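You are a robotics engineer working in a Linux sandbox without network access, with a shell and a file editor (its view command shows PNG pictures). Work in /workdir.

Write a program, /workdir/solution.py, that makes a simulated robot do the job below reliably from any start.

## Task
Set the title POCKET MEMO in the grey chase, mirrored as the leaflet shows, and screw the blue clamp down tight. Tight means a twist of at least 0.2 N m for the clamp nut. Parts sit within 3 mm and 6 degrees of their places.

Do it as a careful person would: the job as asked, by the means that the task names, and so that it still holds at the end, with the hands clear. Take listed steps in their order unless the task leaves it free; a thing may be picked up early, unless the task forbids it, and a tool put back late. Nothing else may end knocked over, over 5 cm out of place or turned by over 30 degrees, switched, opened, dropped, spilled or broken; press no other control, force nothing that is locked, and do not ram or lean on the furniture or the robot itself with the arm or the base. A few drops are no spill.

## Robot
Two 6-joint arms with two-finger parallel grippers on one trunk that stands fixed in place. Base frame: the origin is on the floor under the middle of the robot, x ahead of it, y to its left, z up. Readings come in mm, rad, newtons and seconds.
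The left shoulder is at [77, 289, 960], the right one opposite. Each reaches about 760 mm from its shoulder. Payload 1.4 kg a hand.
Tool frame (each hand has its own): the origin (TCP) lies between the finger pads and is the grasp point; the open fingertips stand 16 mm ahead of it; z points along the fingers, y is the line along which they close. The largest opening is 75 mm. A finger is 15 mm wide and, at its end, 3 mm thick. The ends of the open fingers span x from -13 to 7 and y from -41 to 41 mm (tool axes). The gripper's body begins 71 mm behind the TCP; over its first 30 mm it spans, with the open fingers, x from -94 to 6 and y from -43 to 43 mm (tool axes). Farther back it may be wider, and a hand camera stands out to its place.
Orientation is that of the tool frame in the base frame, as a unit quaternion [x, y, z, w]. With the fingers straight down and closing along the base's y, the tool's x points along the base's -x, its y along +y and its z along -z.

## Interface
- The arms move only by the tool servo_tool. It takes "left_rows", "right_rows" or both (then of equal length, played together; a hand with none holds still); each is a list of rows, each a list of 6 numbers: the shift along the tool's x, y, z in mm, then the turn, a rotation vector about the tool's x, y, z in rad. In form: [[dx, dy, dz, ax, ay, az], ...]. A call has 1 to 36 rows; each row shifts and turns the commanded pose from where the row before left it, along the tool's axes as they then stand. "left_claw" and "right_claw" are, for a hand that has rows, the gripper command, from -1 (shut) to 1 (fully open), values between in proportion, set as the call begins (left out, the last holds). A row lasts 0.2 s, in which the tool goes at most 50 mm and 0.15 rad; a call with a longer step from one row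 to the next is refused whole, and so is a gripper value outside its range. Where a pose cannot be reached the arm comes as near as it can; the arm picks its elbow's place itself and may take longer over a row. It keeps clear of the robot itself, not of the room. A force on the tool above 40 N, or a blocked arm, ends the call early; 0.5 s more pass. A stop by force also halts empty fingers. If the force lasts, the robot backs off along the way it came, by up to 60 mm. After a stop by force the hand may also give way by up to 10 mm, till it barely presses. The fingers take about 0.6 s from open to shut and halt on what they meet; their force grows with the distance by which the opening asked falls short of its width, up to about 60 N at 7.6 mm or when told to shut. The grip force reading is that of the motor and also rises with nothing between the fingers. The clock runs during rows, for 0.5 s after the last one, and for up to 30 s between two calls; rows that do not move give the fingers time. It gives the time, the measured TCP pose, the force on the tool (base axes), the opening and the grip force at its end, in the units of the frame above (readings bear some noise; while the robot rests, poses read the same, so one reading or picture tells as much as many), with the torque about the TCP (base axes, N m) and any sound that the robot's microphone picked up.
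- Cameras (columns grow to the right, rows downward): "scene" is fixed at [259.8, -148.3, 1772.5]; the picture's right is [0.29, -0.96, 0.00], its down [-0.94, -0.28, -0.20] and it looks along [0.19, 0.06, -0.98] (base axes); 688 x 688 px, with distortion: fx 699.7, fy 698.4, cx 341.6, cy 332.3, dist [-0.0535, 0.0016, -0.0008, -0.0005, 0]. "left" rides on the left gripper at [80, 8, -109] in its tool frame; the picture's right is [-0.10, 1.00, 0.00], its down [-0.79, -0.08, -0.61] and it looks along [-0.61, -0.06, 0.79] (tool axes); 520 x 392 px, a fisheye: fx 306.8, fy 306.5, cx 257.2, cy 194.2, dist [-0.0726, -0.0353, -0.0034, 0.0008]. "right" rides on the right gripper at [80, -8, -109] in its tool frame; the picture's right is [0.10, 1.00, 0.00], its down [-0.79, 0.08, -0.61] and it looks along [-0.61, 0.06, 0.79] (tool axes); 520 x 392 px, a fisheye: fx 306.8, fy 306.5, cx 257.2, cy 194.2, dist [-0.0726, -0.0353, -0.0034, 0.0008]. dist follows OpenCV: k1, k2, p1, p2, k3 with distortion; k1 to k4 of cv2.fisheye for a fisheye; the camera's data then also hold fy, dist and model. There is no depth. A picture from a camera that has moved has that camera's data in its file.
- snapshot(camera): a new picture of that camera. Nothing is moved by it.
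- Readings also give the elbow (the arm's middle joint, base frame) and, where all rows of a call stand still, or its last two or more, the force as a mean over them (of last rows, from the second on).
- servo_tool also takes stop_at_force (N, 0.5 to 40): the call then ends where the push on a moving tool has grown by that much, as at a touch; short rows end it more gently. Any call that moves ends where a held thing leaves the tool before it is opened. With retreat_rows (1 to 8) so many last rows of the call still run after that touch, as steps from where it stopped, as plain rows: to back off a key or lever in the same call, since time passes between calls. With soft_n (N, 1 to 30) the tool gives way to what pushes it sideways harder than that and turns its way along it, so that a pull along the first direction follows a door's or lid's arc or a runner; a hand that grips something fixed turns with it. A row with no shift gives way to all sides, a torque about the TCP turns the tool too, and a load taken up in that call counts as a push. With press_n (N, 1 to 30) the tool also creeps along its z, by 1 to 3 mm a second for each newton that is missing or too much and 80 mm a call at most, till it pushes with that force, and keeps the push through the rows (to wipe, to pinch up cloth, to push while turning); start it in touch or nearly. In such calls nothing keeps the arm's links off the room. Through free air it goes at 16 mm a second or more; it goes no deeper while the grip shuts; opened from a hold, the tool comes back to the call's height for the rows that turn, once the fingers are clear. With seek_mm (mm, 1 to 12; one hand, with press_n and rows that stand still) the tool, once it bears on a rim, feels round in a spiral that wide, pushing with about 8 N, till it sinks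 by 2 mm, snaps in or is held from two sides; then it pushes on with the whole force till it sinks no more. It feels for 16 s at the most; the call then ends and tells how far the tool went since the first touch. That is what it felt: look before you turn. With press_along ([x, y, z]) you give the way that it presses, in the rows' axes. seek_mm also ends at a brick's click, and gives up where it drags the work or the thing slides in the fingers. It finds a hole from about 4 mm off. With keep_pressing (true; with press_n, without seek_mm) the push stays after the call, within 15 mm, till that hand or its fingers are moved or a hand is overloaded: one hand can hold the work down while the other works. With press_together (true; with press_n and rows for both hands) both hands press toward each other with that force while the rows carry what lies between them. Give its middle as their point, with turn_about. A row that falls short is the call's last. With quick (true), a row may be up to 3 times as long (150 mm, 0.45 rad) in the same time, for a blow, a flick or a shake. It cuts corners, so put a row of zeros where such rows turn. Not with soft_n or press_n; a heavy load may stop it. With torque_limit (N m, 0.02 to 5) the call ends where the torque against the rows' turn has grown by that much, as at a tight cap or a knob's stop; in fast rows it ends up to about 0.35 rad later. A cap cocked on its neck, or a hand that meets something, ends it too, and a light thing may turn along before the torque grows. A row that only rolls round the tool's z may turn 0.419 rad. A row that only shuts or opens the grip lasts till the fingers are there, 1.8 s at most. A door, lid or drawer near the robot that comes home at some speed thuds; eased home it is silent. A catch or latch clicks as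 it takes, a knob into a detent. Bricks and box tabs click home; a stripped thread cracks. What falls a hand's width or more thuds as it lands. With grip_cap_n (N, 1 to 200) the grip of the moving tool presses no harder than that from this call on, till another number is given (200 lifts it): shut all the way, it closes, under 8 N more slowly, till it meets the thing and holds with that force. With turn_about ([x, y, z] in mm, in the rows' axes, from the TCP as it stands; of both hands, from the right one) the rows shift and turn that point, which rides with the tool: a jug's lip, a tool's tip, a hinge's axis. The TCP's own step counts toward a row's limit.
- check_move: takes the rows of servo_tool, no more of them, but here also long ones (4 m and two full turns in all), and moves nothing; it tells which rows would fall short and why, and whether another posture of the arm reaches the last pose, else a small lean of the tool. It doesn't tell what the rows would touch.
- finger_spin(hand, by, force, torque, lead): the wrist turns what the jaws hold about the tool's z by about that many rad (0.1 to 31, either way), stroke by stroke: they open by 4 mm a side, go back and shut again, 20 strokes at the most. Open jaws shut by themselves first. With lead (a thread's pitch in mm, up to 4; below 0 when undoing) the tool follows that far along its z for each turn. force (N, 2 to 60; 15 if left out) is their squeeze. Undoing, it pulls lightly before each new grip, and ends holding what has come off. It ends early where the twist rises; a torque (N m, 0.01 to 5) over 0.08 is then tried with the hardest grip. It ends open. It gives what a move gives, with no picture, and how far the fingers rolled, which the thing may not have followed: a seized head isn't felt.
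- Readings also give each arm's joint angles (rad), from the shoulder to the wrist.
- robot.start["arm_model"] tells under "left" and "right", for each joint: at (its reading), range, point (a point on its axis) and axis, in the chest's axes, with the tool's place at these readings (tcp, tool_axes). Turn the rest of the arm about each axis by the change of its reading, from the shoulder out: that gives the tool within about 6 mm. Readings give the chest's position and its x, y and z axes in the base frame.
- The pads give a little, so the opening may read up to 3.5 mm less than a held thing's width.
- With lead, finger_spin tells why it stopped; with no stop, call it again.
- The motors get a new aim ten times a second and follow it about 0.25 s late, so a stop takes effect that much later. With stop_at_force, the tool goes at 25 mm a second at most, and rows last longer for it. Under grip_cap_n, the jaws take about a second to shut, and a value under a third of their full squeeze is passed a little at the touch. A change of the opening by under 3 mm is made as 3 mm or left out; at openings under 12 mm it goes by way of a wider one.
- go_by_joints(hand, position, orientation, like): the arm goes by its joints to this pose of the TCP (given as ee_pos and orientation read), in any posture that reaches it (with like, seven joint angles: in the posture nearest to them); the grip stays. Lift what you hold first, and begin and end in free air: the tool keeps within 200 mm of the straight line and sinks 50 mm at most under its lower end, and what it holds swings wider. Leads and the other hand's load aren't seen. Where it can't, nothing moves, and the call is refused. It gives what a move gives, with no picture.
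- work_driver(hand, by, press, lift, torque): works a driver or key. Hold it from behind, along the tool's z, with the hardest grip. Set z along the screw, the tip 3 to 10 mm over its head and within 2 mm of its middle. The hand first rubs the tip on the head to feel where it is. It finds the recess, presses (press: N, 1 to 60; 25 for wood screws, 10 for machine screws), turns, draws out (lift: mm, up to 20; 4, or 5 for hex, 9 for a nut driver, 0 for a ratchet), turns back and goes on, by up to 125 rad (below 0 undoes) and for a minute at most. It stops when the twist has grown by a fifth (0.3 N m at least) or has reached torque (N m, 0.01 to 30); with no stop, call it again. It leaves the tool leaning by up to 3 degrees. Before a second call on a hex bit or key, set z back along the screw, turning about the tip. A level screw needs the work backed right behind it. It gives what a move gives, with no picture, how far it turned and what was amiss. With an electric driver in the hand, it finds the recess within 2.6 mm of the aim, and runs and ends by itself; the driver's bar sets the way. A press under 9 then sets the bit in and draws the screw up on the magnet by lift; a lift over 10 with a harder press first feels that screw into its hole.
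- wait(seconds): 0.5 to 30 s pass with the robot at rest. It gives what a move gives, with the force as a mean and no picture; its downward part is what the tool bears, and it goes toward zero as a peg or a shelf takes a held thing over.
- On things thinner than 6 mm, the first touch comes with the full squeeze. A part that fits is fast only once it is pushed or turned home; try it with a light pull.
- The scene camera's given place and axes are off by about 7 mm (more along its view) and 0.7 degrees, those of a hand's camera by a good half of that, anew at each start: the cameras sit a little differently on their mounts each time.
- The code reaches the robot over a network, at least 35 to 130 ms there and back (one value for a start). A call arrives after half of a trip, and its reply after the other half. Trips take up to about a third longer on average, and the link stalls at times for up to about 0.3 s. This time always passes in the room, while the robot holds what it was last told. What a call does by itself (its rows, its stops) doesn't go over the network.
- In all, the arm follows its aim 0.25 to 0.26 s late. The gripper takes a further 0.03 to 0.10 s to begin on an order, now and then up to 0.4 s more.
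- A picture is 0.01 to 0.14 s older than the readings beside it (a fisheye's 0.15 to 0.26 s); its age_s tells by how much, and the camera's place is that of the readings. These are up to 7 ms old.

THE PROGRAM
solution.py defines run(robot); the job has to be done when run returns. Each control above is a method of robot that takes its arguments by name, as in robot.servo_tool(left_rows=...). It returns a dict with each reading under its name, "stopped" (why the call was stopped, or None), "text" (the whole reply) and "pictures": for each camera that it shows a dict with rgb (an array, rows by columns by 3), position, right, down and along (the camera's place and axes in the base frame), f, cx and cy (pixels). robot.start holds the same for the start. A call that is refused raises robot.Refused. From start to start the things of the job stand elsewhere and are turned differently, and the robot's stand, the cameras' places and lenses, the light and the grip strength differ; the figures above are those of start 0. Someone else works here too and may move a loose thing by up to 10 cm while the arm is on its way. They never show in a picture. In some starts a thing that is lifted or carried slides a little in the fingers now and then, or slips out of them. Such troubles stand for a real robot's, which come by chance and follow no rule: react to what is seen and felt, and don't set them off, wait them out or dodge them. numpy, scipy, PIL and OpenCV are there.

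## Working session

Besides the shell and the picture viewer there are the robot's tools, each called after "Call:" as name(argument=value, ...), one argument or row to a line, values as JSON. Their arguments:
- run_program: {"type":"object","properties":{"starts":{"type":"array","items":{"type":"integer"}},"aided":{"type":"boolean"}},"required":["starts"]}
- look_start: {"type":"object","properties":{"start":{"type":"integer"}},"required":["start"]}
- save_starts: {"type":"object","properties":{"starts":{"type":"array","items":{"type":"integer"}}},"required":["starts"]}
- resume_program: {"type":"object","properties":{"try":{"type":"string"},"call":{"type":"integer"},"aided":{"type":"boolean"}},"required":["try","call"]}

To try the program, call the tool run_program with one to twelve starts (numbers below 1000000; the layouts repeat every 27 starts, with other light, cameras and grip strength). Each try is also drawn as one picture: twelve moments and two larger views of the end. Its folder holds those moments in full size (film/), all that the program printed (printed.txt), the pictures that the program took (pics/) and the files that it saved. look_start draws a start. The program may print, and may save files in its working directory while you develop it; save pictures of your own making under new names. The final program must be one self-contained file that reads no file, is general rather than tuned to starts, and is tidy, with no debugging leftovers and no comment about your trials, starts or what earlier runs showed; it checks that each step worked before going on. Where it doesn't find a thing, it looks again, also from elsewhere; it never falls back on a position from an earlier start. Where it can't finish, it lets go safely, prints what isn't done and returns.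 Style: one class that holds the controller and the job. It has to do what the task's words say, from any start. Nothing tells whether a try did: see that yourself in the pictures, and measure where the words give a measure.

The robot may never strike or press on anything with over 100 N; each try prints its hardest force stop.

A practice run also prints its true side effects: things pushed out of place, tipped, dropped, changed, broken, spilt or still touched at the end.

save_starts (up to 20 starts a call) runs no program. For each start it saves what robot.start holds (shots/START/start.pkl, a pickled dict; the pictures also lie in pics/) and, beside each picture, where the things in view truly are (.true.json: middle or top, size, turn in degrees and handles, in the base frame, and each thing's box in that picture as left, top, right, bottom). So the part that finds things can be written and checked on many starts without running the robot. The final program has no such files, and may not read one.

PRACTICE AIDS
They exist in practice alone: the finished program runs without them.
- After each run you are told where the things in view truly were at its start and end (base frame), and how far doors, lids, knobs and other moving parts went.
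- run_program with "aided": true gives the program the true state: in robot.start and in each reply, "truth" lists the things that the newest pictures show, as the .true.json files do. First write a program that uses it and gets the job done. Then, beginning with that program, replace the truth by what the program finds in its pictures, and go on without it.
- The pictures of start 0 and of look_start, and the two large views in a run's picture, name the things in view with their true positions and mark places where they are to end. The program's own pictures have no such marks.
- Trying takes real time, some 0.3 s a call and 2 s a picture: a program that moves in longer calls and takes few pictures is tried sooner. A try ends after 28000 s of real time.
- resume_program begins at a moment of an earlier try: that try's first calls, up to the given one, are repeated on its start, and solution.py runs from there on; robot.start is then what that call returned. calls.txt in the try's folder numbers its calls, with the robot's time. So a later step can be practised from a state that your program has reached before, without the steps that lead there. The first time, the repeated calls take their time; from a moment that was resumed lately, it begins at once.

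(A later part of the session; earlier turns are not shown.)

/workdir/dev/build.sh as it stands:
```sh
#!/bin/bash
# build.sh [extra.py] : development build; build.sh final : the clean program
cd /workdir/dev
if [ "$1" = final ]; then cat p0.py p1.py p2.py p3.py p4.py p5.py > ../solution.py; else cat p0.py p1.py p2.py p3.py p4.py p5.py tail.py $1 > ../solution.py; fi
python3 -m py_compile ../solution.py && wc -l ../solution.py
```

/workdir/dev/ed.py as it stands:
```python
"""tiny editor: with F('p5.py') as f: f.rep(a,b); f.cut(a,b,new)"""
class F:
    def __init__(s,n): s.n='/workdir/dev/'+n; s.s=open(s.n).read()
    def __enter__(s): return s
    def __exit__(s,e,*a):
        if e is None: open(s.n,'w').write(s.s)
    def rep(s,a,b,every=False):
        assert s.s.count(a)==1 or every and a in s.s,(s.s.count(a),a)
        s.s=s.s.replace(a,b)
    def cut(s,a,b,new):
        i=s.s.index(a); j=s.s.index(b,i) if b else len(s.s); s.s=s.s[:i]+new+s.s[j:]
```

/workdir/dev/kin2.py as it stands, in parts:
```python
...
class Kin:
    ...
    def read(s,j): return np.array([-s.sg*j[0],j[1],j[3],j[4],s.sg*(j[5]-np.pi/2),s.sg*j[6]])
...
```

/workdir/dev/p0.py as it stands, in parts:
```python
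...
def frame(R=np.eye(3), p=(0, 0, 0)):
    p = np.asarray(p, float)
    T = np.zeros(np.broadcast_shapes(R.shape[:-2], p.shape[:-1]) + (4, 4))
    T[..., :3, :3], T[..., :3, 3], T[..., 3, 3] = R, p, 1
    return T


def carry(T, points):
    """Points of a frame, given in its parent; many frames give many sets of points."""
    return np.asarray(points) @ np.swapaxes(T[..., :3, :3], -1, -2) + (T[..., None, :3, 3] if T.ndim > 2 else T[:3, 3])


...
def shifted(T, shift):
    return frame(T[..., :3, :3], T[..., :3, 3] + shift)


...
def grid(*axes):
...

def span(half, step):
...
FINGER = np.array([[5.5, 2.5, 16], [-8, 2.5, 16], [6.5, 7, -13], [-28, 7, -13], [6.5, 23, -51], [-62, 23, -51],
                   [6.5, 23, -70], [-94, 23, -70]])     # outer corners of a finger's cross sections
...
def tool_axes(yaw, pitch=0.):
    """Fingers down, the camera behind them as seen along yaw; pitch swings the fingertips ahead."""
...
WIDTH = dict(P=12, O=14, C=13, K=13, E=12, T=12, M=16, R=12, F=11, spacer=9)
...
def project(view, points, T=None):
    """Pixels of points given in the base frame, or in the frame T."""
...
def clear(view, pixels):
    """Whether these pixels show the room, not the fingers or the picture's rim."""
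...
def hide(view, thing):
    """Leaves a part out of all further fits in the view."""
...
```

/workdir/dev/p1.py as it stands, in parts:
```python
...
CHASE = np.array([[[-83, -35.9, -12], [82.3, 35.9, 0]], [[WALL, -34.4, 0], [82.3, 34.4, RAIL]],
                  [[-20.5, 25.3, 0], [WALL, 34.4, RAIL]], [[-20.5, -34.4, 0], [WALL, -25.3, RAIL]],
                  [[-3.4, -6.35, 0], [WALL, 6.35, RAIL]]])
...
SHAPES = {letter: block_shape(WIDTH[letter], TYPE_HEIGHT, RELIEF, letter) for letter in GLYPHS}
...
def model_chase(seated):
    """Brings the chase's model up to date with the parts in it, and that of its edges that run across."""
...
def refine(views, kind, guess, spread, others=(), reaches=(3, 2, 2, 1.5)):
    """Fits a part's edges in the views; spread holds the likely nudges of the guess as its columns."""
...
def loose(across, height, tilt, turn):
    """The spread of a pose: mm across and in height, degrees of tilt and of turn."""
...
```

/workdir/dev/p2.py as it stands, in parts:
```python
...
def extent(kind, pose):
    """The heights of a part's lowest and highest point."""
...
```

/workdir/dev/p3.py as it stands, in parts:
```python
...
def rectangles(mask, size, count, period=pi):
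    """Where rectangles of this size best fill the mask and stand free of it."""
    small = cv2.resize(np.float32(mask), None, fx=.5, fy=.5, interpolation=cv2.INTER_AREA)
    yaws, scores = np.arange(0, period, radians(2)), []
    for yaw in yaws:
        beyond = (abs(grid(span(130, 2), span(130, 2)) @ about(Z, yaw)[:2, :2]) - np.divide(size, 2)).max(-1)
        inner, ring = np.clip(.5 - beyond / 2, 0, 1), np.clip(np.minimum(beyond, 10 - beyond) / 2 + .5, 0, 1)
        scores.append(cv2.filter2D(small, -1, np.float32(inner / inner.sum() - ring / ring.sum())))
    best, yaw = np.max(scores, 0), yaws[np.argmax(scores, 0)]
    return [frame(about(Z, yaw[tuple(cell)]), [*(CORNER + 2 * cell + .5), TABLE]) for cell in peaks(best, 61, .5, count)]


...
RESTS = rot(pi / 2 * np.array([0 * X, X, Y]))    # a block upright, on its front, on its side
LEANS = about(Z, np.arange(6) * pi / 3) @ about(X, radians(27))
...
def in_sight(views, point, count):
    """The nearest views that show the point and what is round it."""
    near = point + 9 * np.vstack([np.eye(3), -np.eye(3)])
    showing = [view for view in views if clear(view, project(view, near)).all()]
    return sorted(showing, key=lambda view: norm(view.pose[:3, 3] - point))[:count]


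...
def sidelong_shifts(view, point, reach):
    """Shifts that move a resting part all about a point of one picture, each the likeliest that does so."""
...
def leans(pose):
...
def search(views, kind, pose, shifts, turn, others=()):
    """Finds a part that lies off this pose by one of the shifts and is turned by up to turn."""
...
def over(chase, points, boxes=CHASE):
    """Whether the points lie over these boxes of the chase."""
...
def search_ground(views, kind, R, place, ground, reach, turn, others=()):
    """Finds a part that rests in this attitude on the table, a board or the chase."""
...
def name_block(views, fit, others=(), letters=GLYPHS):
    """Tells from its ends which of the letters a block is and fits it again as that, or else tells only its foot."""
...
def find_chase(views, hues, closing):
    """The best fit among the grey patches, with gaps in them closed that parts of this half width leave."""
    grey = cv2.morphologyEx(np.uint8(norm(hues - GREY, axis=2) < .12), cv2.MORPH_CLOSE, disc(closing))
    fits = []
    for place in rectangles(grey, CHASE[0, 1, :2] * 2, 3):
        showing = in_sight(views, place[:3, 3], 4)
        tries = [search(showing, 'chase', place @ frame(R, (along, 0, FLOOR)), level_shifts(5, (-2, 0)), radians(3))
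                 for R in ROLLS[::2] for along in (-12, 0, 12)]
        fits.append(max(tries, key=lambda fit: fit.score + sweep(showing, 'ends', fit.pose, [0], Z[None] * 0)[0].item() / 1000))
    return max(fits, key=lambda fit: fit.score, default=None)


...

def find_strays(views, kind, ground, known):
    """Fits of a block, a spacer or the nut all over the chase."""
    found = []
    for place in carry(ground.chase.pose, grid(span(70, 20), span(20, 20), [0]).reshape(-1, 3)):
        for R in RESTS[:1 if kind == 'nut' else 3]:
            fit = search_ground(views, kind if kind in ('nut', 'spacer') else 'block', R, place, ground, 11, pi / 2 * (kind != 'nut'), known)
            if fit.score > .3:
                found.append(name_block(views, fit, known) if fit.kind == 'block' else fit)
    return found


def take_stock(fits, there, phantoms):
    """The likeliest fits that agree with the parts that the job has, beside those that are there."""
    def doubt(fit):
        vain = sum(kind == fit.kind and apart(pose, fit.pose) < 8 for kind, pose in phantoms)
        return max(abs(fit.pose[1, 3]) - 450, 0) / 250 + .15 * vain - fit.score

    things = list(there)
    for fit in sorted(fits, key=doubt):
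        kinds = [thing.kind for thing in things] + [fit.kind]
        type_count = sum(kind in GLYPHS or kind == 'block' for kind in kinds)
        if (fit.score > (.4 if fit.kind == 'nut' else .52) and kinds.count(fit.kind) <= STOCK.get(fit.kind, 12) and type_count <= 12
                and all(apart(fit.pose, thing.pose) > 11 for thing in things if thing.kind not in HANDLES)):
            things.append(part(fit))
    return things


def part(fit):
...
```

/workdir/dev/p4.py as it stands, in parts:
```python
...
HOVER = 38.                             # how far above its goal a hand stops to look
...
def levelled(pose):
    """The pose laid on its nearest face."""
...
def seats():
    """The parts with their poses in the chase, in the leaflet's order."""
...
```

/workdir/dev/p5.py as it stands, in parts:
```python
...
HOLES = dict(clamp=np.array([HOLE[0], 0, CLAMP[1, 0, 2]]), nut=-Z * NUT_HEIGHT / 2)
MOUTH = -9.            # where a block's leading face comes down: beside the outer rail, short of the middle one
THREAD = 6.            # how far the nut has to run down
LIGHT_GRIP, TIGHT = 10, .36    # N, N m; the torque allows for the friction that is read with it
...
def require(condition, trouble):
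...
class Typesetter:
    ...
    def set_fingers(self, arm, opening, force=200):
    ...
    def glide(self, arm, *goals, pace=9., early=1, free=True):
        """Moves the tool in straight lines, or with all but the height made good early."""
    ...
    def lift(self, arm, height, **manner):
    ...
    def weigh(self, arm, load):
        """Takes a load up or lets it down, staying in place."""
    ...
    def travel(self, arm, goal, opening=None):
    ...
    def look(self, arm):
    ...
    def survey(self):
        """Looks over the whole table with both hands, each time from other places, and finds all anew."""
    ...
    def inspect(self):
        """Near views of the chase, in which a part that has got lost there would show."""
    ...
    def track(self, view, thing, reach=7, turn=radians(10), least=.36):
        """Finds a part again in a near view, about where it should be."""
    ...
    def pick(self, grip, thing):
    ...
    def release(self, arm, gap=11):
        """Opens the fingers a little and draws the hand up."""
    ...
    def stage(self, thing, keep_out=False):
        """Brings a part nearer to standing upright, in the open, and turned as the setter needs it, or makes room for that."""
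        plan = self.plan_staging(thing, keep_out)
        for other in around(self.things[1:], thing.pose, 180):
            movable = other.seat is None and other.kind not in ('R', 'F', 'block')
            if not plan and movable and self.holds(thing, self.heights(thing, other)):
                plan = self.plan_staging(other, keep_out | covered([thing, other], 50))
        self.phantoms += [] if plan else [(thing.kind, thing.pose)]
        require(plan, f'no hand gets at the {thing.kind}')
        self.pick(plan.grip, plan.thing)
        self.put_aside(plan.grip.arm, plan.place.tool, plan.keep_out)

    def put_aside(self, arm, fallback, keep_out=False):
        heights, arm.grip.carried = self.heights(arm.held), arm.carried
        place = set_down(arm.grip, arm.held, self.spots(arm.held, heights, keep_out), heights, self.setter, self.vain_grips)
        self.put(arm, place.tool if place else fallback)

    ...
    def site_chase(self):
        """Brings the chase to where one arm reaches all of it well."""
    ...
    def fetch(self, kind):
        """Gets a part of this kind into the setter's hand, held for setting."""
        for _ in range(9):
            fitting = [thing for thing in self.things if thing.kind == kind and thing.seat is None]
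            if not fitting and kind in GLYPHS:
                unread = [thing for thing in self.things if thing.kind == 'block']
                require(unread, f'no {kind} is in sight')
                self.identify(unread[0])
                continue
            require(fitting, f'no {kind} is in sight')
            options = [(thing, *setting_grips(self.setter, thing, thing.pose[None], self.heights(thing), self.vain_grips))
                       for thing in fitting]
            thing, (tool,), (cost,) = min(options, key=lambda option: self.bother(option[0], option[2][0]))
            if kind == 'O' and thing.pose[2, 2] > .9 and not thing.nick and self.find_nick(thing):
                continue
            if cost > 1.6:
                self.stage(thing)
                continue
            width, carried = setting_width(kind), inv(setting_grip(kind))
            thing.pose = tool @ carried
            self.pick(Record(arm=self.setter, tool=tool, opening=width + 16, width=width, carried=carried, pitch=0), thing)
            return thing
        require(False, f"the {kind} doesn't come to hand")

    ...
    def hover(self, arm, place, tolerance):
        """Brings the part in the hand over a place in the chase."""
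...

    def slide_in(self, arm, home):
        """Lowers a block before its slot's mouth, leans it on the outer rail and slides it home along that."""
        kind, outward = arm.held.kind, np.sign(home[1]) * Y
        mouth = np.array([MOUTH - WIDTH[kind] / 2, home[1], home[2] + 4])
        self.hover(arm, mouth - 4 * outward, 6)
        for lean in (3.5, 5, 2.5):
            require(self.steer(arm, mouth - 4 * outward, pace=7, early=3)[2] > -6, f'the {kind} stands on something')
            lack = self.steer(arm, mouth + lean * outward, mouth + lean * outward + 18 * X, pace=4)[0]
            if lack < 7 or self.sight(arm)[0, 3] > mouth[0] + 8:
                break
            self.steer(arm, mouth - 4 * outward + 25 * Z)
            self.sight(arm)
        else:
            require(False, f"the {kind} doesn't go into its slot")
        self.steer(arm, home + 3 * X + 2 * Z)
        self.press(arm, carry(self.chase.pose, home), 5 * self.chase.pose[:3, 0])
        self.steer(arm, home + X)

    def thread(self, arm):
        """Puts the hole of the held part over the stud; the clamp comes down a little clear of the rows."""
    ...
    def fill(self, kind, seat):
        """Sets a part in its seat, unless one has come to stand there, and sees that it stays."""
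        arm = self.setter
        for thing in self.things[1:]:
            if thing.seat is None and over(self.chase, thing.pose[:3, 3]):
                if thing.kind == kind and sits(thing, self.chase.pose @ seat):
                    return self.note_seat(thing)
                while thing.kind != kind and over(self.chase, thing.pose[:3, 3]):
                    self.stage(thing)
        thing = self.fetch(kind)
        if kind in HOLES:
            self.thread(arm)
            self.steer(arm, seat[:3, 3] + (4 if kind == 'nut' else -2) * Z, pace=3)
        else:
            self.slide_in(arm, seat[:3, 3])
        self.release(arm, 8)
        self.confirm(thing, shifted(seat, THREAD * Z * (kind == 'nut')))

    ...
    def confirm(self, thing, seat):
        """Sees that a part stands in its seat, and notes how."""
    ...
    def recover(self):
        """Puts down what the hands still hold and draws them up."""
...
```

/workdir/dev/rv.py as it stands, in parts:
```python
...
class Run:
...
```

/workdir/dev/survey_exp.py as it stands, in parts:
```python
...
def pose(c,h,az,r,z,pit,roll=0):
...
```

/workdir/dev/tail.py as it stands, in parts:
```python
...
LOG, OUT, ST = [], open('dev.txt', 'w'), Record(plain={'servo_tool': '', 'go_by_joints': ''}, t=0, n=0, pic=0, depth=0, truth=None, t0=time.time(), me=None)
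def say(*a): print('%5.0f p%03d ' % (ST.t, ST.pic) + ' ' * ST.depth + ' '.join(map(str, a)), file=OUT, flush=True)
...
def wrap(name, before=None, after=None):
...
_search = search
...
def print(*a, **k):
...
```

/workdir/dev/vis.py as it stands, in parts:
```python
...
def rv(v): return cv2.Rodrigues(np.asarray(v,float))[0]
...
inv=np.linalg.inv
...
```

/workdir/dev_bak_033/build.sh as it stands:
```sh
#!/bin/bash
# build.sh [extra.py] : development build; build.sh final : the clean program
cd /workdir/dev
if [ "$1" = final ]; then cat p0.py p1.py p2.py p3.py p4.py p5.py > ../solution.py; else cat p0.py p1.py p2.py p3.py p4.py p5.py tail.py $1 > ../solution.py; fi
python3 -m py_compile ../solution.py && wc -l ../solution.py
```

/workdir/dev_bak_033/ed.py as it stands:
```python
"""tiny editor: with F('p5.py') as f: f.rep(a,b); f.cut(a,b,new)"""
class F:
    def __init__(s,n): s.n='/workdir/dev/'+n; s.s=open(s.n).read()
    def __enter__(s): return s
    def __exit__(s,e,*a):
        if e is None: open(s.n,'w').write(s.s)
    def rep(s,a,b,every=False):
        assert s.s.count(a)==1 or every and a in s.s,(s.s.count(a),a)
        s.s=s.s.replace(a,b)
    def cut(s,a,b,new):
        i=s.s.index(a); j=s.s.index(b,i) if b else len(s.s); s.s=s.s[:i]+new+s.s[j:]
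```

```bash
cd /workdir/dev; cat > a.py <<'E'
from ed import F
with F('p3.py') as f:
    f.rep("scores.append(cv2.filter2D(small, -1, np.float32(inner / inner.sum() - ring / ring.sum())))",
          "scores.append(cv2.filter2D(small, -1, np.float32(inner / inner.sum() - ring / ring.sum()), borderType=cv2.BORDER_REPLICATE))")
    f.rep("for place in rectangles(grey, CHASE[0, 1, :2] * 2, 3):","for place in rectangles(grey, CHASE[0, 1, :2] * 2, 5):")
    f.rep('''    """The nearest views that show the point and what is round it."""
''','''    """So many of the views, the nearest of those that show the point and what is round it."""
''')
    f.rep("showing = [view for view in views if clear(view, project(view, near)).all()]",
          "showing = [view for view in views if len(views) <= count or clear(view, project(view, near)).all()]")
    f.cut('def find_strays(','def take_stock','''def find_strays(views, kind, ground, known):
    """Fits of a block, a spacer or the nut all over the chase, level or leaning, each judged view by view."""
    found, kind = [], kind if kind in ('nut', 'spacer') else 'block'
    for place in carry(ground.chase.pose, grid(span(70, 20), span(20, 20), [0]).reshape(-1, 3)):
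        for lean, R in product([np.eye(3), *LEANS], RESTS[:1 if kind == 'nut' else 3]):
            fit = search_ground(views, kind, lean @ R, place, ground, 11, pi / 2 * (kind != 'nut'), known)
            if fit.score > .3:
                singles = [refine([view], kind, fit.pose, loose(1, .5, .7, 1), known) for view in views]
                score = sum(single.score * single.count for single in singles) / (sum(single.count for single in singles) + 20)
                fit = name_block(views, fit, known) if kind == 'block' else fit
                fit.score = score + .1 - .05 * leans(fit.pose)
                found.append(fit)
    return found


''')
with F('p5.py') as f:
    f.rep('''        self.phantoms += [] if plan else [(thing.kind, thing.pose)]
        require(plan, f'no hand gets at the {thing.kind}')
''','''        if not plan and thing is not self.chase and over(self.chase, thing.pose[:3, 3]):
            self.rake(thing)
        self.phantoms += [] if plan else [(thing.kind, thing.pose)]
        require(plan, f'no hand gets at the {thing.kind}')
''')
    f.rep('''    def put_aside(self, arm, fallback, keep_out=False):''','''    def rake(self, thing):
        """Draws a part out from between the chase's rails, with the shut fingertips pressed on its top."""
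        arm, axes = self.setter, levelled(self.chase.pose)[:3, :3] @ tool_axes(pi)
        self.travel(arm, frame(axes, thing.pose[:3, 3] + 60 * Z), 40)
        self.track(self.look(arm), thing, 8, least=.28)
        self.set_fingers(arm, 0)
        top = frame(axes, [*thing.pose[:2, 3] - 2 * axes[:2, 0], extent(thing.kind, thing.pose)[1] + FINGER[0, 2]])
        self.glide(arm, top, pace=6, early=3, free=False)
        self.weigh(arm, -RAKING)
        way = max(carry(inv(self.chase.pose), thing.pose[:3, 3])[0] - OPEN_FLOOR, 15)
        self.glide(arm, shifted(top, -way * axes[:, 0]), pace=3, free=False)
        self.weigh(arm, 0)
        self.lift(arm, HOVER)
        self.last_held, thing.known = thing, False

    def put_aside(self, arm, fallback, keep_out=False):''')
    f.rep('''THREAD = 6. ''','''OPEN_FLOOR = -42.      # where the fingers get at a part that lies in the chase
RAKING = 3.            # N
THREAD = 6. ''')
    f.rep('''    def slide_in(self, arm, home):
        """Lowers a block before its slot's mouth, leans it on the outer rail and slides it home along that."""
        kind, outward = arm.held.kind, np.sign(home[1]) * Y
        mouth = np.array([MOUTH - WIDTH[kind] / 2, home[1], home[2] + 4])
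        self.hover(arm, mouth - 4 * outward, 6)
''','''    def bring(self, arm, kind, place):
        """Gets a block over a place in the chase, and takes it anew if it has slid down in the fingers."""
        for tries_left in (2, 1, 0):
            self.fetch(kind)
            self.hover(arm, place, 6)
            if arm.carried[2, 3] - SHAPES[kind].high[2] < FINGER[0, 2] - 4.5 or not tries_left:
                return
            self.put_aside(arm, arm.grip.tool)

    def slide_in(self, arm, kind, home):
        """Lowers a block before its slot's mouth, leans it on the outer rail and slides it home along that."""
        outward, mouth = np.sign(home[1]) * Y, np.array([MOUTH - WIDTH[kind] / 2, home[1], home[2] + 4])
        self.bring(arm, kind, mouth - 4 * outward)
''')
    f.rep('''        thing = self.fetch(kind)
        if kind in HOLES:
            self.thread(arm)
''','''        if kind in HOLES:
            self.fetch(kind)
            self.thread(arm)
''')
    f.rep('''            self.slide_in(arm, seat[:3, 3])
        self.release(arm, 8)
        self.confirm(thing, shifted''','''            self.slide_in(arm, kind, seat[:3, 3])
        self.release(arm, 8)
        self.confirm(self.last_held, shifted''')
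    f.rep('''            self.pick(Record(arm=self.setter, tool=tool, opening=width + 16, width=width, carried=carried, pitch=0), thing)
            return thing
''','''            return self.pick(Record(arm=self.setter, tool=tool, opening=width + 16, width=width, carried=carried, pitch=0), thing)
''')
    f.rep("if not plan and thing is not self.chase and over(","if not plan and over(")
E
python3 a.py; cat > a.py <<'E'
from rv import *
import time
def strays(name,i,kind):
    R=Run(name);V,things,g,arms=R.survey(i)
    chase=things[0];g.chase=chase
    seated=[t for t in things if t.seat is not None];model_chase(seated)
    near=[R.view(n) for n in range(V[0].n-3,V[0].n)]
    for view in near:
        view.ground=g
        fit = search([view], 'chase', chase.pose, sidelong_shifts(view, chase.pose[:3, 3], 6), radians(2))
        view.pose = chase.pose @ inv(fit.pose) @ view.pose
        for thing in seated: hide(view, thing)
    t=time.time();F=sorted(find_strays(near,kind,g,[chase]+seated),key=lambda f:-f.score);print(name,i,kind,'%.0fs'%(time.time()-t),len(F))
    for f in F[:6]: print('  ',f.kind,round(f.score,2),f.count,(inv(chase.pose)@f.pose)[:3,3],f.pose[2,:3])
strays('033_start185',1,'spacer')
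strays('033_start171',1,'E')
strays('033_start171',2,'spacer')
E
python3 a.py
```

```text
033_start185 1 spacer 41s 74
   spacer 0.57 66 [  2.42 -15.77   8.81] [-0.94  0.25  0.25]
   spacer 0.56 79 [  2.05 -16.1    7.56] [-0.94  0.22 -0.26]
   spacer 0.53 56 [  0.05 -15.85  10.58] [0. 0. 1.]
   spacer 0.51 72 [  3.92 -18.2   12.86] [-0.27  0.91 -0.31]
   spacer 0.5 74 [  2.48 -18.96  13.59] [-0.24  0.31  0.92]
   spacer 0.46 100 [ 7.37 -9.57 24.33] [ 0.2   0.93 -0.32]
033_start171 1 E 26s 56
   block 0.52 70 [70.15 15.4  21.98] [-0.86  0.22 -0.46]
   block 0.51 115 [-12.49 -30.19  -4.67] [-0. -1.  0.]
   block 0.49 148 [6.03 1.58 6.83] [-1.  0. -0.]
   block 0.44 60 [73.85  4.77 14.76] [0.21 0.46 0.86]
   block 0.44 45 [70.25 18.57 13.03] [-0.34  0.87 -0.36]
   block 0.44 36 [70.3  21.85 11.81] [-0. -0.  1.]
033_start171 2 spacer 32s 70
   spacer 0.52 52 [-77.06 -25.47  -6.45] [-0.89  0.44 -0.13]
   spacer 0.48 87 [4.55 1.63 7.05] [-0.95  0.03  0.3 ]
   spacer 0.47 52 [ 75.88 -22.83  13.65] [-0.25  0.34  0.91]
   spacer 0.46 30 [-78.09  25.85  -9.74] [-1.  0.  0.]
   spacer 0.46 50 [-77.01  25.85  -7.15] [-0.91  0.38  0.17]
   spacer 0.46 56 [ 72.22 -26.17   6.87] [-0.87  0.03 -0.49]
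```

```bash
cd /workdir/dev; cat > x6.py <<'E'

def DEV(me):
    rng = np.random.default_rng(int(abs(me.robot.start['left_ee_pos'][0] * 10 + me.robot.start['right_ee_pos'][1] * 70)))
    order, k = list(seats()), rng.integers(1, 10)
    for _ in range(5):
        try:
            me.recover(); me.survey(); me.site_chase()
            for kind, seat in order[len(me.seated()):k]: me.fill(kind, seat)
            break
        except RuntimeError as e: say('PRINT', e)
    arm = me.setter
    rest = [kind for kind, _ in order[k:12]]
    kinds = ['spacer', next(x for x in rest if x != 'spacer'), 'nut', 'spacer'] + [x for x in rest if x != 'spacer'][1:3]
    for kind in kinds:
        try:
            me.fetch(kind)
            thing = arm.held
            side = 1 if k < 6 else -1
            place = np.array([rng.uniform(-25, 12), side * rng.uniform(-2, 26), 14])
            me.hover(arm, place, 10)
            me.set_fingers(arm, 40); arm.held, arm.load = None, 0
            me.things = [t for t in me.things if t is not thing]
            near = me.inspect()
            truth = [t for t in ST.truth if 'centre' in t and over(me.chase, np.array(t['centre'])) and 'chase' not in t['name']]
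            truth = [t for t in truth if all(norm(np.array(t['centre']) - s.pose[:3, 3]) > 5 for s in me.seated())]
            LOG.append(('drop', ST.pic, kind, len(near), truth))
            say('DROP', kind, place, [(t['name'], carry(inv(me.chase.pose), np.array(t['centre'], float)).round(), t['tilt']) for t in truth])
            truth = [t for t in truth if all(norm(np.array(t['centre']) - s.pose[:3, 3]) > 5 for s in me.things)]
            if not truth: continue
            name = truth[0]['name']
            for again in range(3):
                c = np.array(min([t for t in ST.truth if t['name'] == name], key=lambda t: norm(np.array(t['centre']) - truth[0]['centre']))['centre'], float)
                base = kind if kind in ('nut', 'spacer') else 'block'
                fits = []
                for lean, R in product([np.eye(3), *LEANS], RESTS[:1 if kind == 'nut' else 3]):
                    f = _search(near[:1], base, frame(lean @ R, c), sidelong_shifts(near[0], c, 3), pi / 2 * (kind != 'nut'), me.seated())
                    singles = [_search([v], base, f.pose, sidelong_shifts(v, c, 2.5), 0, me.seated()) for v in near]
                    f.score = sum(s.score * s.count for s in singles) / (sum(s.count for s in singles) + 20) - .03 * leans(f.pose)
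                    fits.append(f)
                f = max(fits, key=lambda f: f.score)
                say('STRAY', base, '%.2f' % f.score, (inv(me.chase.pose) @ f.pose)[:3, 3], f.pose[2, :3])
                thing = part(f); me.things.append(thing)
                try:
                    me.stage(thing); say('STAGED'); break
                except RuntimeError as e:
                    say('PRINT', e); me.recover()
                    me.things = [t for t in me.things if t is not thing]
                    near = me.inspect()
                    truth = [t for t in ST.truth if t['name'] == name and over(me.chase, np.array(t['centre'])) and all(norm(np.array(t['centre']) - s.pose[:3, 3]) > 5 for s in me.things)]
                    LOG.append(('drop', ST.pic, kind, len(near), truth))
                    say('NOW', [(t['name'], carry(inv(me.chase.pose), np.array(t['centre'], float)).round(), t['tilt']) for t in truth])
                    if not truth: break
        except RuntimeError as e:
            say('PRINT', e); me.recover()
wrap('rake', before=lambda s, t: t.kind)
E
./build.sh x6.py; python3 - <<'E'
import pickle,sys
sys.argv=['x']
exec(open('/workdir/dev/rv.py').read().split("if __name__")[0])
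print(Run('033_start185').view(134).truth[:3])
E
```

```text
2290 ../solution.py
[{'name': 'type chase', 'centre': [343.0, 96.0, 755.0], 'size': [166.0, 72.0, 30.0], 'yaw': 178.0, 'tilt': 0, 'foot_top_z': [740.0, 770.0]}, {'name': 'letter p block', 'centre': [277.0, 82.0, 766.0], 'size': [12.0, 17.0, 23.0], 'yaw': 178.0, 'tilt': 0, 'foot_top_z': [754.0, 777.0]}, {'name': 'letter o block', 'centre': [332.0, 112.0, 766.0], 'size': [14.0, 17.0, 23.0], 'yaw': 179.0, 'tilt': 0, 'foot_top_z': [754.0, 777.0]}]
```

Call:
run_program(
  starts=[190,193,197,202,203,205,210,212],
  aided=true,
)

```text
start 190: the program ran to its end; ended at 1414 s after 946 calls; force stops 0; side effects: none; picture: runs/034_start190/film.png
truly, at the start (base frame, mm): type chase middle [465.0, 76.0, 755.0], turned -90.0 degrees; letter p block middle [365.0, -81.0, 752.0], turned 108.0 degrees; letter o block middle [288.0, 88.0, 752.0], turned 180.0 degrees; letter c block middle [486.0, -64.0, 760.0], turned -114.0 degrees; letter k block middle [511.0, 292.0, 760.0], turned -151.0 degrees; letter e block middle [564.0, -9.0, 752.0], turned -169.0 degrees; letter t block middle [411.0, 243.0, 760.0], turned 125.0 degrees; type spacer middle [590.0, 78.0, 750.0], turned -55.0 degrees; letter m block middle [584.0, 236.0, 752.0], turned 164.0 degrees; letter e block middle [441.0, -243.0, 752.0], turned -67.0 degrees; letter m block middle [647.0, 106.0, 752.0], turned 87.0 degrees; letter o block middle [584.0, 147.0, 752.0], turned 65.0 degrees; type spacer middle [603.0, 114.0, 750.0], turned -67.0 degrees; line clamp middle [381.0, 28.0, 750.0], turned -175.0 degrees; clamp nut middle [638.0, -53.0, 746.0], turned 10.0 degrees; letter r block middle [460.0, 283.0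, 760.0], turned -90.0 degrees
truly, at the end (base frame, mm): type chase middle [308.0, -43.0, 755.0], turned -134.0 degrees; letter p block middle [275.0, -100.0, 766.0], turned -134.0 degrees; letter o block middle [284.0, -91.0, 766.0], turned -134.0 degrees; letter c block middle [293.0, -81.0, 766.0], turned -134.0 degrees; letter k block middle [302.0, -72.0, 766.0], turned -134.0 degrees; letter e block middle [461.0, -253.0, 752.0], turned 97.0 degrees; letter t block middle [319.0, -54.0, 766.0], turned -134.0 degrees; type spacer middle [406.0, -279.0, 748.0], turned -177.0 degrees; letter m block middle [353.0, -112.0, 752.0], turned -36.0 degrees; letter e block middle [311.0, -63.0, 766.0], turned -134.0 degrees; letter m block middle [294.0, -170.0, 752.0], turned -82.0 degrees; letter o block middle [584.0, 147.0, 752.0], turned 65.0 degrees; type spacer middle [603.0, 114.0, 750.0], turned -67.0 degrees; line clamp middle [349.0, -201.0, 750.0], turned -108.0 degrees; clamp nut middle [323.0, -281.0, 746.0], turned 160.0 degrees; letter f block middle [447.0, -168.0, 760.0], turned -90.0 degrees

start 193: the program ran to its end; ended at 846 s after 606 calls; force stops 0; side effects: none; picture: runs/034_start193/film.png
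truly, at the start (base frame, mm): type chase middle [472.0, 69.0, 755.0], turned -74.0 degrees; letter p block middle [623.0, -142.0, 752.0], turned -176.0 degrees; letter o block middle [497.0, -57.0, 760.0], turned -160.0 degrees; letter c block middle [366.0, 5.0, 752.0], turned -2.0 degrees; letter k block middle [312.0, 53.0, 752.0], turned -68.0 degrees; letter e block middle [652.0, 195.0, 752.0], turned 93.0 degrees; letter t block middle [482.0, -110.0, 760.0], turned 71.0 degrees; type spacer middle [590.0, 280.0, 750.0], turned -80.0 degrees; letter m block middle [444.0, 239.0, 760.0], turned -135.0 degrees; letter e block middle [551.0, -215.0, 752.0], turned -5.0 degrees; letter m block middle [503.0, -292.0, 752.0], turned 66.0 degrees; letter o block middle [332.0, 254.0, 752.0], turned -4.0 degrees; type spacer middle [368.0, -175.0, 750.0], turned 40.0 degrees; line clamp middle [656.0, 326.0, 750.0], turned 93.0 degrees; clamp nut middle [640.0, 55.0, 746.0], turned 167.0 degrees; paste cloth middle [450.0, 503.0, 760.0], its own corners [[384.0, 524.0, 745.0], [372.0, 409.0, 745.0], [479.0, 419.0, 746.0], [527.0, 539.0, 747.0]], 40% lying open
truly, at the end (base frame, mm): type chase middle [322.0, -118.0, 755.0], turned -145.0 degrees; letter p block middle [278.0, -168.0, 766.0], turned -146.0 degrees; letter o block middle [497.0, -57.0, 760.0], turned -160.0 degrees; letter c block middle [353.0, -223.0, 752.0], turned -58.0 degrees; letter k block middle [408.0, -221.0, 747.0], turned -82.0 degrees; letter e block middle [652.0, 195.0, 752.0], turned 93.0 degrees; letter t block middle [482.0, -110.0, 760.0], turned 71.0 degrees; type spacer middle [590.0, 280.0, 750.0], turned -80.0 degrees; letter m block middle [444.0, 239.0, 760.0],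 turned -135.0 degrees; letter e block middle [551.0, -215.0, 752.0], turned -5.0 degrees; letter m block middle [503.0, -292.0, 752.0], turned 66.0 degrees; letter o block middle [409.0, -271.0, 748.0], turned -1.0 degrees; type spacer middle [370.0, -203.0, 745.0], turned 41.0 degrees; line clamp middle [656.0, 326.0, 750.0], turned 93.0 degrees; clamp nut middle [326.0, -280.0, 746.0], turned 164.0 degrees; letter f block middle [471.0, -176.0, 760.0], turned -86.0 degrees

start 197: the program ran to its end; ended at 1563 s after 1059 calls; force stops 0; side effects: type nut is still touched; picture: runs/034_start197/film.png
truly, at the start (base frame, mm): type chase middle [467.0, 33.0, 755.0], turned -83.0 degrees; letter p block middle [382.0, -221.0, 752.0], turned 51.0 degrees; letter o block middle [618.0, -217.0, 752.0], turned -26.0 degrees; letter c block middle [611.0, 43.0, 752.0], turned 166.0 degrees; letter k block middle [575.0, 226.0, 760.0], turned -175.0 degrees; letter e block middle [568.0, 25.0, 752.0], turned -94.0 degrees; letter t block middle [323.0, 108.0, 752.0], turned 134.0 degrees; type spacer middle [607.0, -106.0, 750.0], turned -63.0 degrees; letter m block middle [576.0, 58.0, 752.0], turned 40.0 degrees; letter e block middle [459.0, -352.0, 752.0], turned 157.0 degrees; letter m block middle [628.0, -34.0, 752.0], turned 59.0 degrees; letter o block middle [359.0, -71.0, 752.0], turned -166.0 degrees; type spacer middle [387.0, -120.0, 750.0], turned 165.0 degrees; line clamp middle [294.0, -23.0, 750.0], turned 29.0 degrees; clamp nut middle [578.0, -296.0, 746.0], turned -152.0 degrees; letter f block middle [447.0, -218.0, 760.0], turned -90.0 degrees
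truly, at the end (base frame, mm): type chase middle [303.0, -28.0, 755.0], turned -133.0 degrees; letter p block middle [270.0, -87.0, 766.0], turned -133.0 degrees; letter o block middle [618.0, -217.0, 752.0], turned -26.0 degrees; letter c block middle [288.0, -67.0, 766.0], turned -133.0 degrees; letter k block middle [330.0, -22.0, 761.0], turned -120.0 degrees; letter e block middle [568.0, 25.0, 752.0], turned -94.0 degrees; letter t block middle [307.0, -6.0, 760.0], turned 105.0 degrees; type spacer middle [320.0, 18.0, 759.0], turned -115.0 degrees; letter m block middle [307.0, -50.0, 769.0], turned -43.0 degrees; letter e block middle [337.0, 0.0, 760.0], turned -55.0 degrees; letter m block middle [628.0, -34.0, 752.0], turned 59.0 degrees; letter o block middle [279.0, -77.0, 766.0], turned -133.0 degrees; type spacer middle [280.0, -27.0, 768.0], turned -133.0 degrees; line clamp middle [293.0, -226.0, 750.0], turned 125.0 degrees; paste cloth middle [450.0, 453.0, 760.0], its own corners [[384.0, 474.0, 745.0], [372.0, 359.0, 745.0], [479.0, 369.0, 746.0], [527.0, 489.0, 747.0]], 40% lying open; drip tray middle [445.0, 451.0, 749.0], turned -90.0 degrees

start 202: the program ran to its end; ended at 819 s after 579 calls; force stops 0; side effects: none; picture: runs/034_start202/film.png
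truly, at the start (base frame, mm): type chase middle [515.0, 76.0, 755.0], turned -90.0 degrees; letter p block middle [362.0, 129.0, 752.0], turned -35.0 degrees; letter o block middle [663.0, -43.0, 752.0], turned 168.0 degrees; letter c block middle [446.0, 180.0, 752.0], turned -53.0 degrees; letter k block middle [631.0, 253.0, 752.0], turned 159.0 degrees; letter e block middle [584.0, 105.0, 752.0], turned -24.0 degrees; letter t block middle [632.0, 144.0, 752.0], turned 173.0 degrees; type spacer middle [698.0, 275.0, 750.0], turned 47.0 degrees; letter m block middle [567.0, 262.0, 760.0], turned 145.0 degrees; letter e block middle [409.0, -222.0, 752.0], turned 7.0 degrees; letter m block middle [429.0, 94.0, 752.0], turned 72.0 degrees; letter o block middle [581.0, 143.0, 752.0], turned 99.0 degrees; type spacer middle [513.0, -237.0, 750.0], turned 96.0 degrees; line clamp middle [638.0, 32.0, 750.0], turned 132.0 degrees; clamp nut middle [368.0, -8.0, 746.0], turned -8.0 degrees; eraser middle [320.0, 633.0, 754.0], turned -90.0 degrees
truly, at the end (base frame, mm): type chase middle [359.0, -91.0, 755.0], turned -157.0 degrees; letter p block middle [305.0, -131.0, 766.0], turned -156.0 degrees; letter o block middle [663.0, -43.0, 752.0], turned 168.0 degrees; letter c block middle [463.0, -280.0, 752.0], turned -83.0 degrees; letter k block middle [407.0, -169.0, 752.0], turned 93.0 degrees; letter e block middle [584.0, 105.0, 752.0], turned -24.0 degrees; letter t block middle [632.0, 144.0, 752.0], turned 173.0 degrees; type spacer middle [698.0, 275.0, 750.0], turned 47.0 degrees; letter m block middle [567.0, 262.0, 760.0], turned 145.0 degrees; letter e block middle [409.0, -222.0, 752.0], turned 7.0 degrees; letter m block middle [429.0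, 94.0, 752.0], turned 72.0 degrees; letter o block middle [355.0, -201.0, 748.0], turned -157.0 degrees; type spacer middle [293.0, -250.0, 748.0], turned 110.0 degrees; line clamp middle [638.0, 32.0, 750.0], turned 132.0 degrees; clamp nut middle [382.0, -276.0, 746.0], turned 101.0 degrees; letter f block middle [497.0, -168.0, 760.0], turned -90.0 degrees

start 203: the program ran to its end; ended at 1124 s after 768 calls; force stops 0; side effects: none; picture: runs/034_start203/film.png
truly, at the start (base frame, mm): type chase middle [462.0, -72.0, 755.0], turned -105.0 degrees; letter p block middle [380.0, -115.0, 752.0], turned 74.0 degrees; letter o block middle [639.0, -135.0, 752.0], turned -101.0 degrees; letter c block middle [307.0, -149.0, 752.0], turned -137.0 degrees; letter k block middle [462.0, 65.0, 752.0], turned 53.0 degrees; letter e block middle [288.0, 59.0, 752.0], turned 112.0 degrees; letter t block middle [409.0, 111.0, 752.0], turned -137.0 degrees; type spacer middle [619.0, 204.0, 758.0], turned -5.0 degrees; letter m block middle [578.0, -154.0, 752.0], turned -137.0 degrees; letter e block middle [351.0, -192.0, 752.0], turned 23.0 degrees; letter m block middle [632.0, -198.0, 752.0], turned 88.0 degrees; letter o block middle [512.0, 90.0, 760.0], turned -107.0 degrees; type spacer middle [402.0, 54.0, 750.0], turned -24.0 degrees; line clamp middle [580.0, -20.0, 750.0], turned 6.0 degrees; clamp nut middle [570.0, -81.0, 746.0], turned -46.0 degrees; eraser middle [270.0, 483.0, 754.0], turned -90.0 degrees
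truly, at the end (base frame, mm): type chase middle [306.0, -33.0, 755.0], turned -133.0 degrees; letter p block middle [273.0, -91.0, 766.0], turned -134.0 degrees; letter o block middle [639.0, -135.0, 752.0], turned -101.0 degrees; letter c block middle [291.0, -72.0, 766.0], turned -133.0 degrees; letter k block middle [378.0, -129.0, 748.0], turned 22.0 degrees; letter e block middle [288.0, 59.0, 752.0], turned 112.0 degrees; letter t block middle [374.0, -158.0, 746.0], turned -50.0 degrees; type spacer middle [619.0, 204.0, 758.0], turned -5.0 degrees; letter m block middle [578.0, -154.0, 752.0], turned -137.0 degrees; letter e block middle [356.0, -194.0, 752.0], turned 144.0 degrees; letter m block middle [632.0, -198.0, 752.0], turned 88.0 degrees; letter o block middle [282.0, -82.0, 766.0], turned -134.0 degrees; type spacer middle [326.0, -278.0, 750.0], turned 25.0 degrees; line clamp middle [580.0, -20.0, 750.0], turned 6.0 degrees; clamp nut middle [311.0, -48.0, 767.0], turned 47.0 degrees; eraser middle [270.0, 483.0, 754.0], turned -90.0 degrees

start 205: the program ran to its end; ended at 907 s after 597 calls; force stops 0; side effects: none; picture: runs/034_start205/film.png
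truly, at the start (base frame, mm): type chase middle [423.0, -14.0, 755.0], turned -7.0 degrees; letter p block middle [455.0, -360.0, 760.0], turned -122.0 degrees; letter o block middle [573.0, -240.0, 752.0], turned -113.0 degrees; letter c block middle [576.0, -323.0, 752.0], turned 38.0 degrees; letter k block middle [592.0, -42.0, 752.0], turned -178.0 degrees; letter e block middle [620.0, 83.0, 752.0], turned 76.0 degrees; letter t block middle [429.0, 196.0, 760.0], turned 99.0 degrees; type spacer middle [406.0, -233.0, 758.0], turned -53.0 degrees; letter m block middle [388.0, -96.0, 752.0], turned -51.0 degrees; letter e block middle [667.0, -207.0, 752.0], turned 19.0 degrees; letter m block middle [335.0, -157.0, 752.0], turned 105.0 degrees; letter o block middle [646.0, -1.0, 752.0], turned 153.0 degrees; type spacer middle [538.0, -14.0, 750.0], turned -169.0 degrees; line clamp middle [452.0, -133.0, 750.0], turned -63.0 degrees; clamp nut middle [524.0, -172.0, 746.0], turned 59.0 degrees; letter r block middle [471.0, 135.0, 760.0], turned -86.0 degrees
truly, at the end (base frame, mm):

start 210: the program ran to its end; ended at 960 s after 644 calls; force stops 0; side effects: none; picture: runs/034_start210/film.png
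truly, at the start (base frame, mm): type chase middle [465.0, 26.0, 755.0], turned -90.0 degrees; letter p block middle [525.0, -81.0, 752.0], turned -162.0 degrees; letter o block middle [652.0, -93.0, 752.0], turned 35.0 degrees; letter c block middle [340.0, -100.0, 752.0], turned 115.0 degrees; letter k block middle [640.0, 214.0, 752.0], turned -46.0 degrees; letter e block middle [547.0, 18.0, 752.0], turned 67.0 degrees; letter t block middle [360.0, 152.0, 752.0], turned -92.0 degrees; type spacer middle [366.0, -54.0, 750.0], turned 63.0 degrees; letter m block middle [597.0, -48.0, 752.0], turned 104.0 degrees; letter e block middle [463.0, -292.0, 752.0], turned 129.0 degrees; letter m block middle [387.0, 8.0, 752.0], turned 73.0 degrees; letter o block middle [654.0, 46.0, 752.0], turned 134.0 degrees; type spacer middle [504.0, -276.0, 750.0], turned -94.0 degrees; line clamp middle [570.0, 85.0, 750.0], turned 42.0 degrees; clamp nut middle [335.0, 33.0, 746.0], turned 22.0 degrees; paste cloth middle [450.0, 453.0, 760.0], its own corners [[384.0, 474.0, 745.0], [372.0, 359.0, 745.0], [479.0, 369.0, 746.0], [527.0, 489.0, 747.0]], 40% lying open
truly, at the end (base frame, mm): type chase middle [372.0, 114.0, 755.0], turned 160.0 degrees; letter p block middle [305.0, 121.0, 766.0], turned 161.0 degrees; letter o block middle [318.0, 117.0, 766.0], turned 161.0 degrees; letter c block middle [379.0, 197.0, 752.0], turned -112.0 degrees; letter e block middle [547.0, 18.0, 752.0], turned 67.0 degrees; letter t block middle [350.0, 255.0, 752.0], turned -116.0 degrees; type spacer middle [358.0, 18.0, 745.0], turned -179.0 degrees; letter m block middle [597.0, -48.0, 752.0], turned 104.0 degrees; letter e block middle [362.0, 100.0, 770.0], turned 160.0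 degrees; letter m block middle [387.0, 8.0, 752.0], turned 73.0 degrees; letter o block middle [654.0, 46.0, 752.0], turned 134.0 degrees; type spacer middle [380.0, 280.0, 750.0], turned 65.0 degrees; line clamp middle [570.0, 85.0, 750.0], turned 42.0 degrees; clamp nut middle [297.0, 257.0, 746.0], turned -73.0 degrees; paste cloth middle [450.0, 453.0, 760.0], its own corners [[384.0, 474.0, 745.0], [372.0, 359.0, 745.0], [479.0, 369.0, 746.0], [527.0, 489.0, 747.0]], 40% lying open; drip tray middle [445.0, 451.0, 749.0], turned -90.0 degrees

start 212: the program ran to its end; ended at 907 s after 670 calls; force stops 0; side effects: none; picture: runs/034_start212/film.png
truly, at the start (base frame, mm): type chase middle [343.0, 96.0, 755.0], turned 178.0 degrees; letter p block middle [473.0, -309.0, 752.0], turned 107.0 degrees; letter o block middle [622.0, 120.0, 752.0], turned 110.0 degrees; letter c block middle [431.0, 16.0, 752.0], turned -146.0 degrees; letter k block middle [635.0, 179.0, 752.0], turned -2.0 degrees; letter e block middle [484.0, 43.0, 752.0], turned 47.0 degrees; letter t block middle [510.0, 0.0, 752.0], turned 6.0 degrees; type spacer middle [482.0, 89.0, 750.0], turned -58.0 degrees; letter m block middle [432.0, 279.0, 760.0], turned -165.0 degrees; letter e block middle [299.0, 186.0, 752.0], turned 132.0 degrees; letter m block middle [526.0, 37.0, 752.0], turned 156.0 degrees; letter o block middle [442.0, 177.0, 760.0], turned -58.0 degrees; type spacer middle [601.0, 53.0, 750.0], turned -34.0 degrees; line clamp middle [625.0, -87.0, 750.0], turned 74.0 degrees; clamp nut middle [520.0, 95.0, 746.0], turned 90.0 degrees; letter r block middle [495.0, 230.0, 760.0], turned -90.0 degrees
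truly, at the end (base frame, mm): type chase middle [343.0, 96.0, 755.0], turned 178.0 degrees; letter p block middle [277.0, 82.0, 766.0], turned 178.0 degrees; letter o block middle [622.0, 120.0, 752.0], turned 110.0 degrees; letter c block middle [304.0, 81.0, 766.0], turned 178.0 degrees; letter k block middle [317.0, 81.0, 766.0], turned 178.0 degrees; letter e block middle [349.0, -30.0, 746.0], turned 79.0 degrees; letter t block middle [359.0, 201.0, 752.0], turned 75.0 degrees; type spacer middle [354.0, 274.0, 750.0], turned 82.0 degrees; letter m block middle [297.0, 278.0, 752.0], turned 20.0 degrees; letter e block middle [330.0, 81.0, 766.0], turned 178.0 degrees; letter m block middle [526.0, 37.0, 752.0], turned 156.0 degrees; letter o block middle [290.0, 82.0, 766.0], turned 178.0 degrees; type spacer middle [601.0, 53.0, 750.0], turned -34.0 degrees; line clamp middle [625.0, -87.0, 750.0], turned 74.0 degrees; clamp nut middle [295.0, 196.0, 746.0], turned 104.0 degrees; paste cloth middle [450.0, 453.0, 760.0], its own corners [[384.0, 474.0, 745.0], [372.0, 359.0, 745.0], [479.0, 369.0, 746.0], [527.0, 489.0, 747.0]], 40% lying open
```

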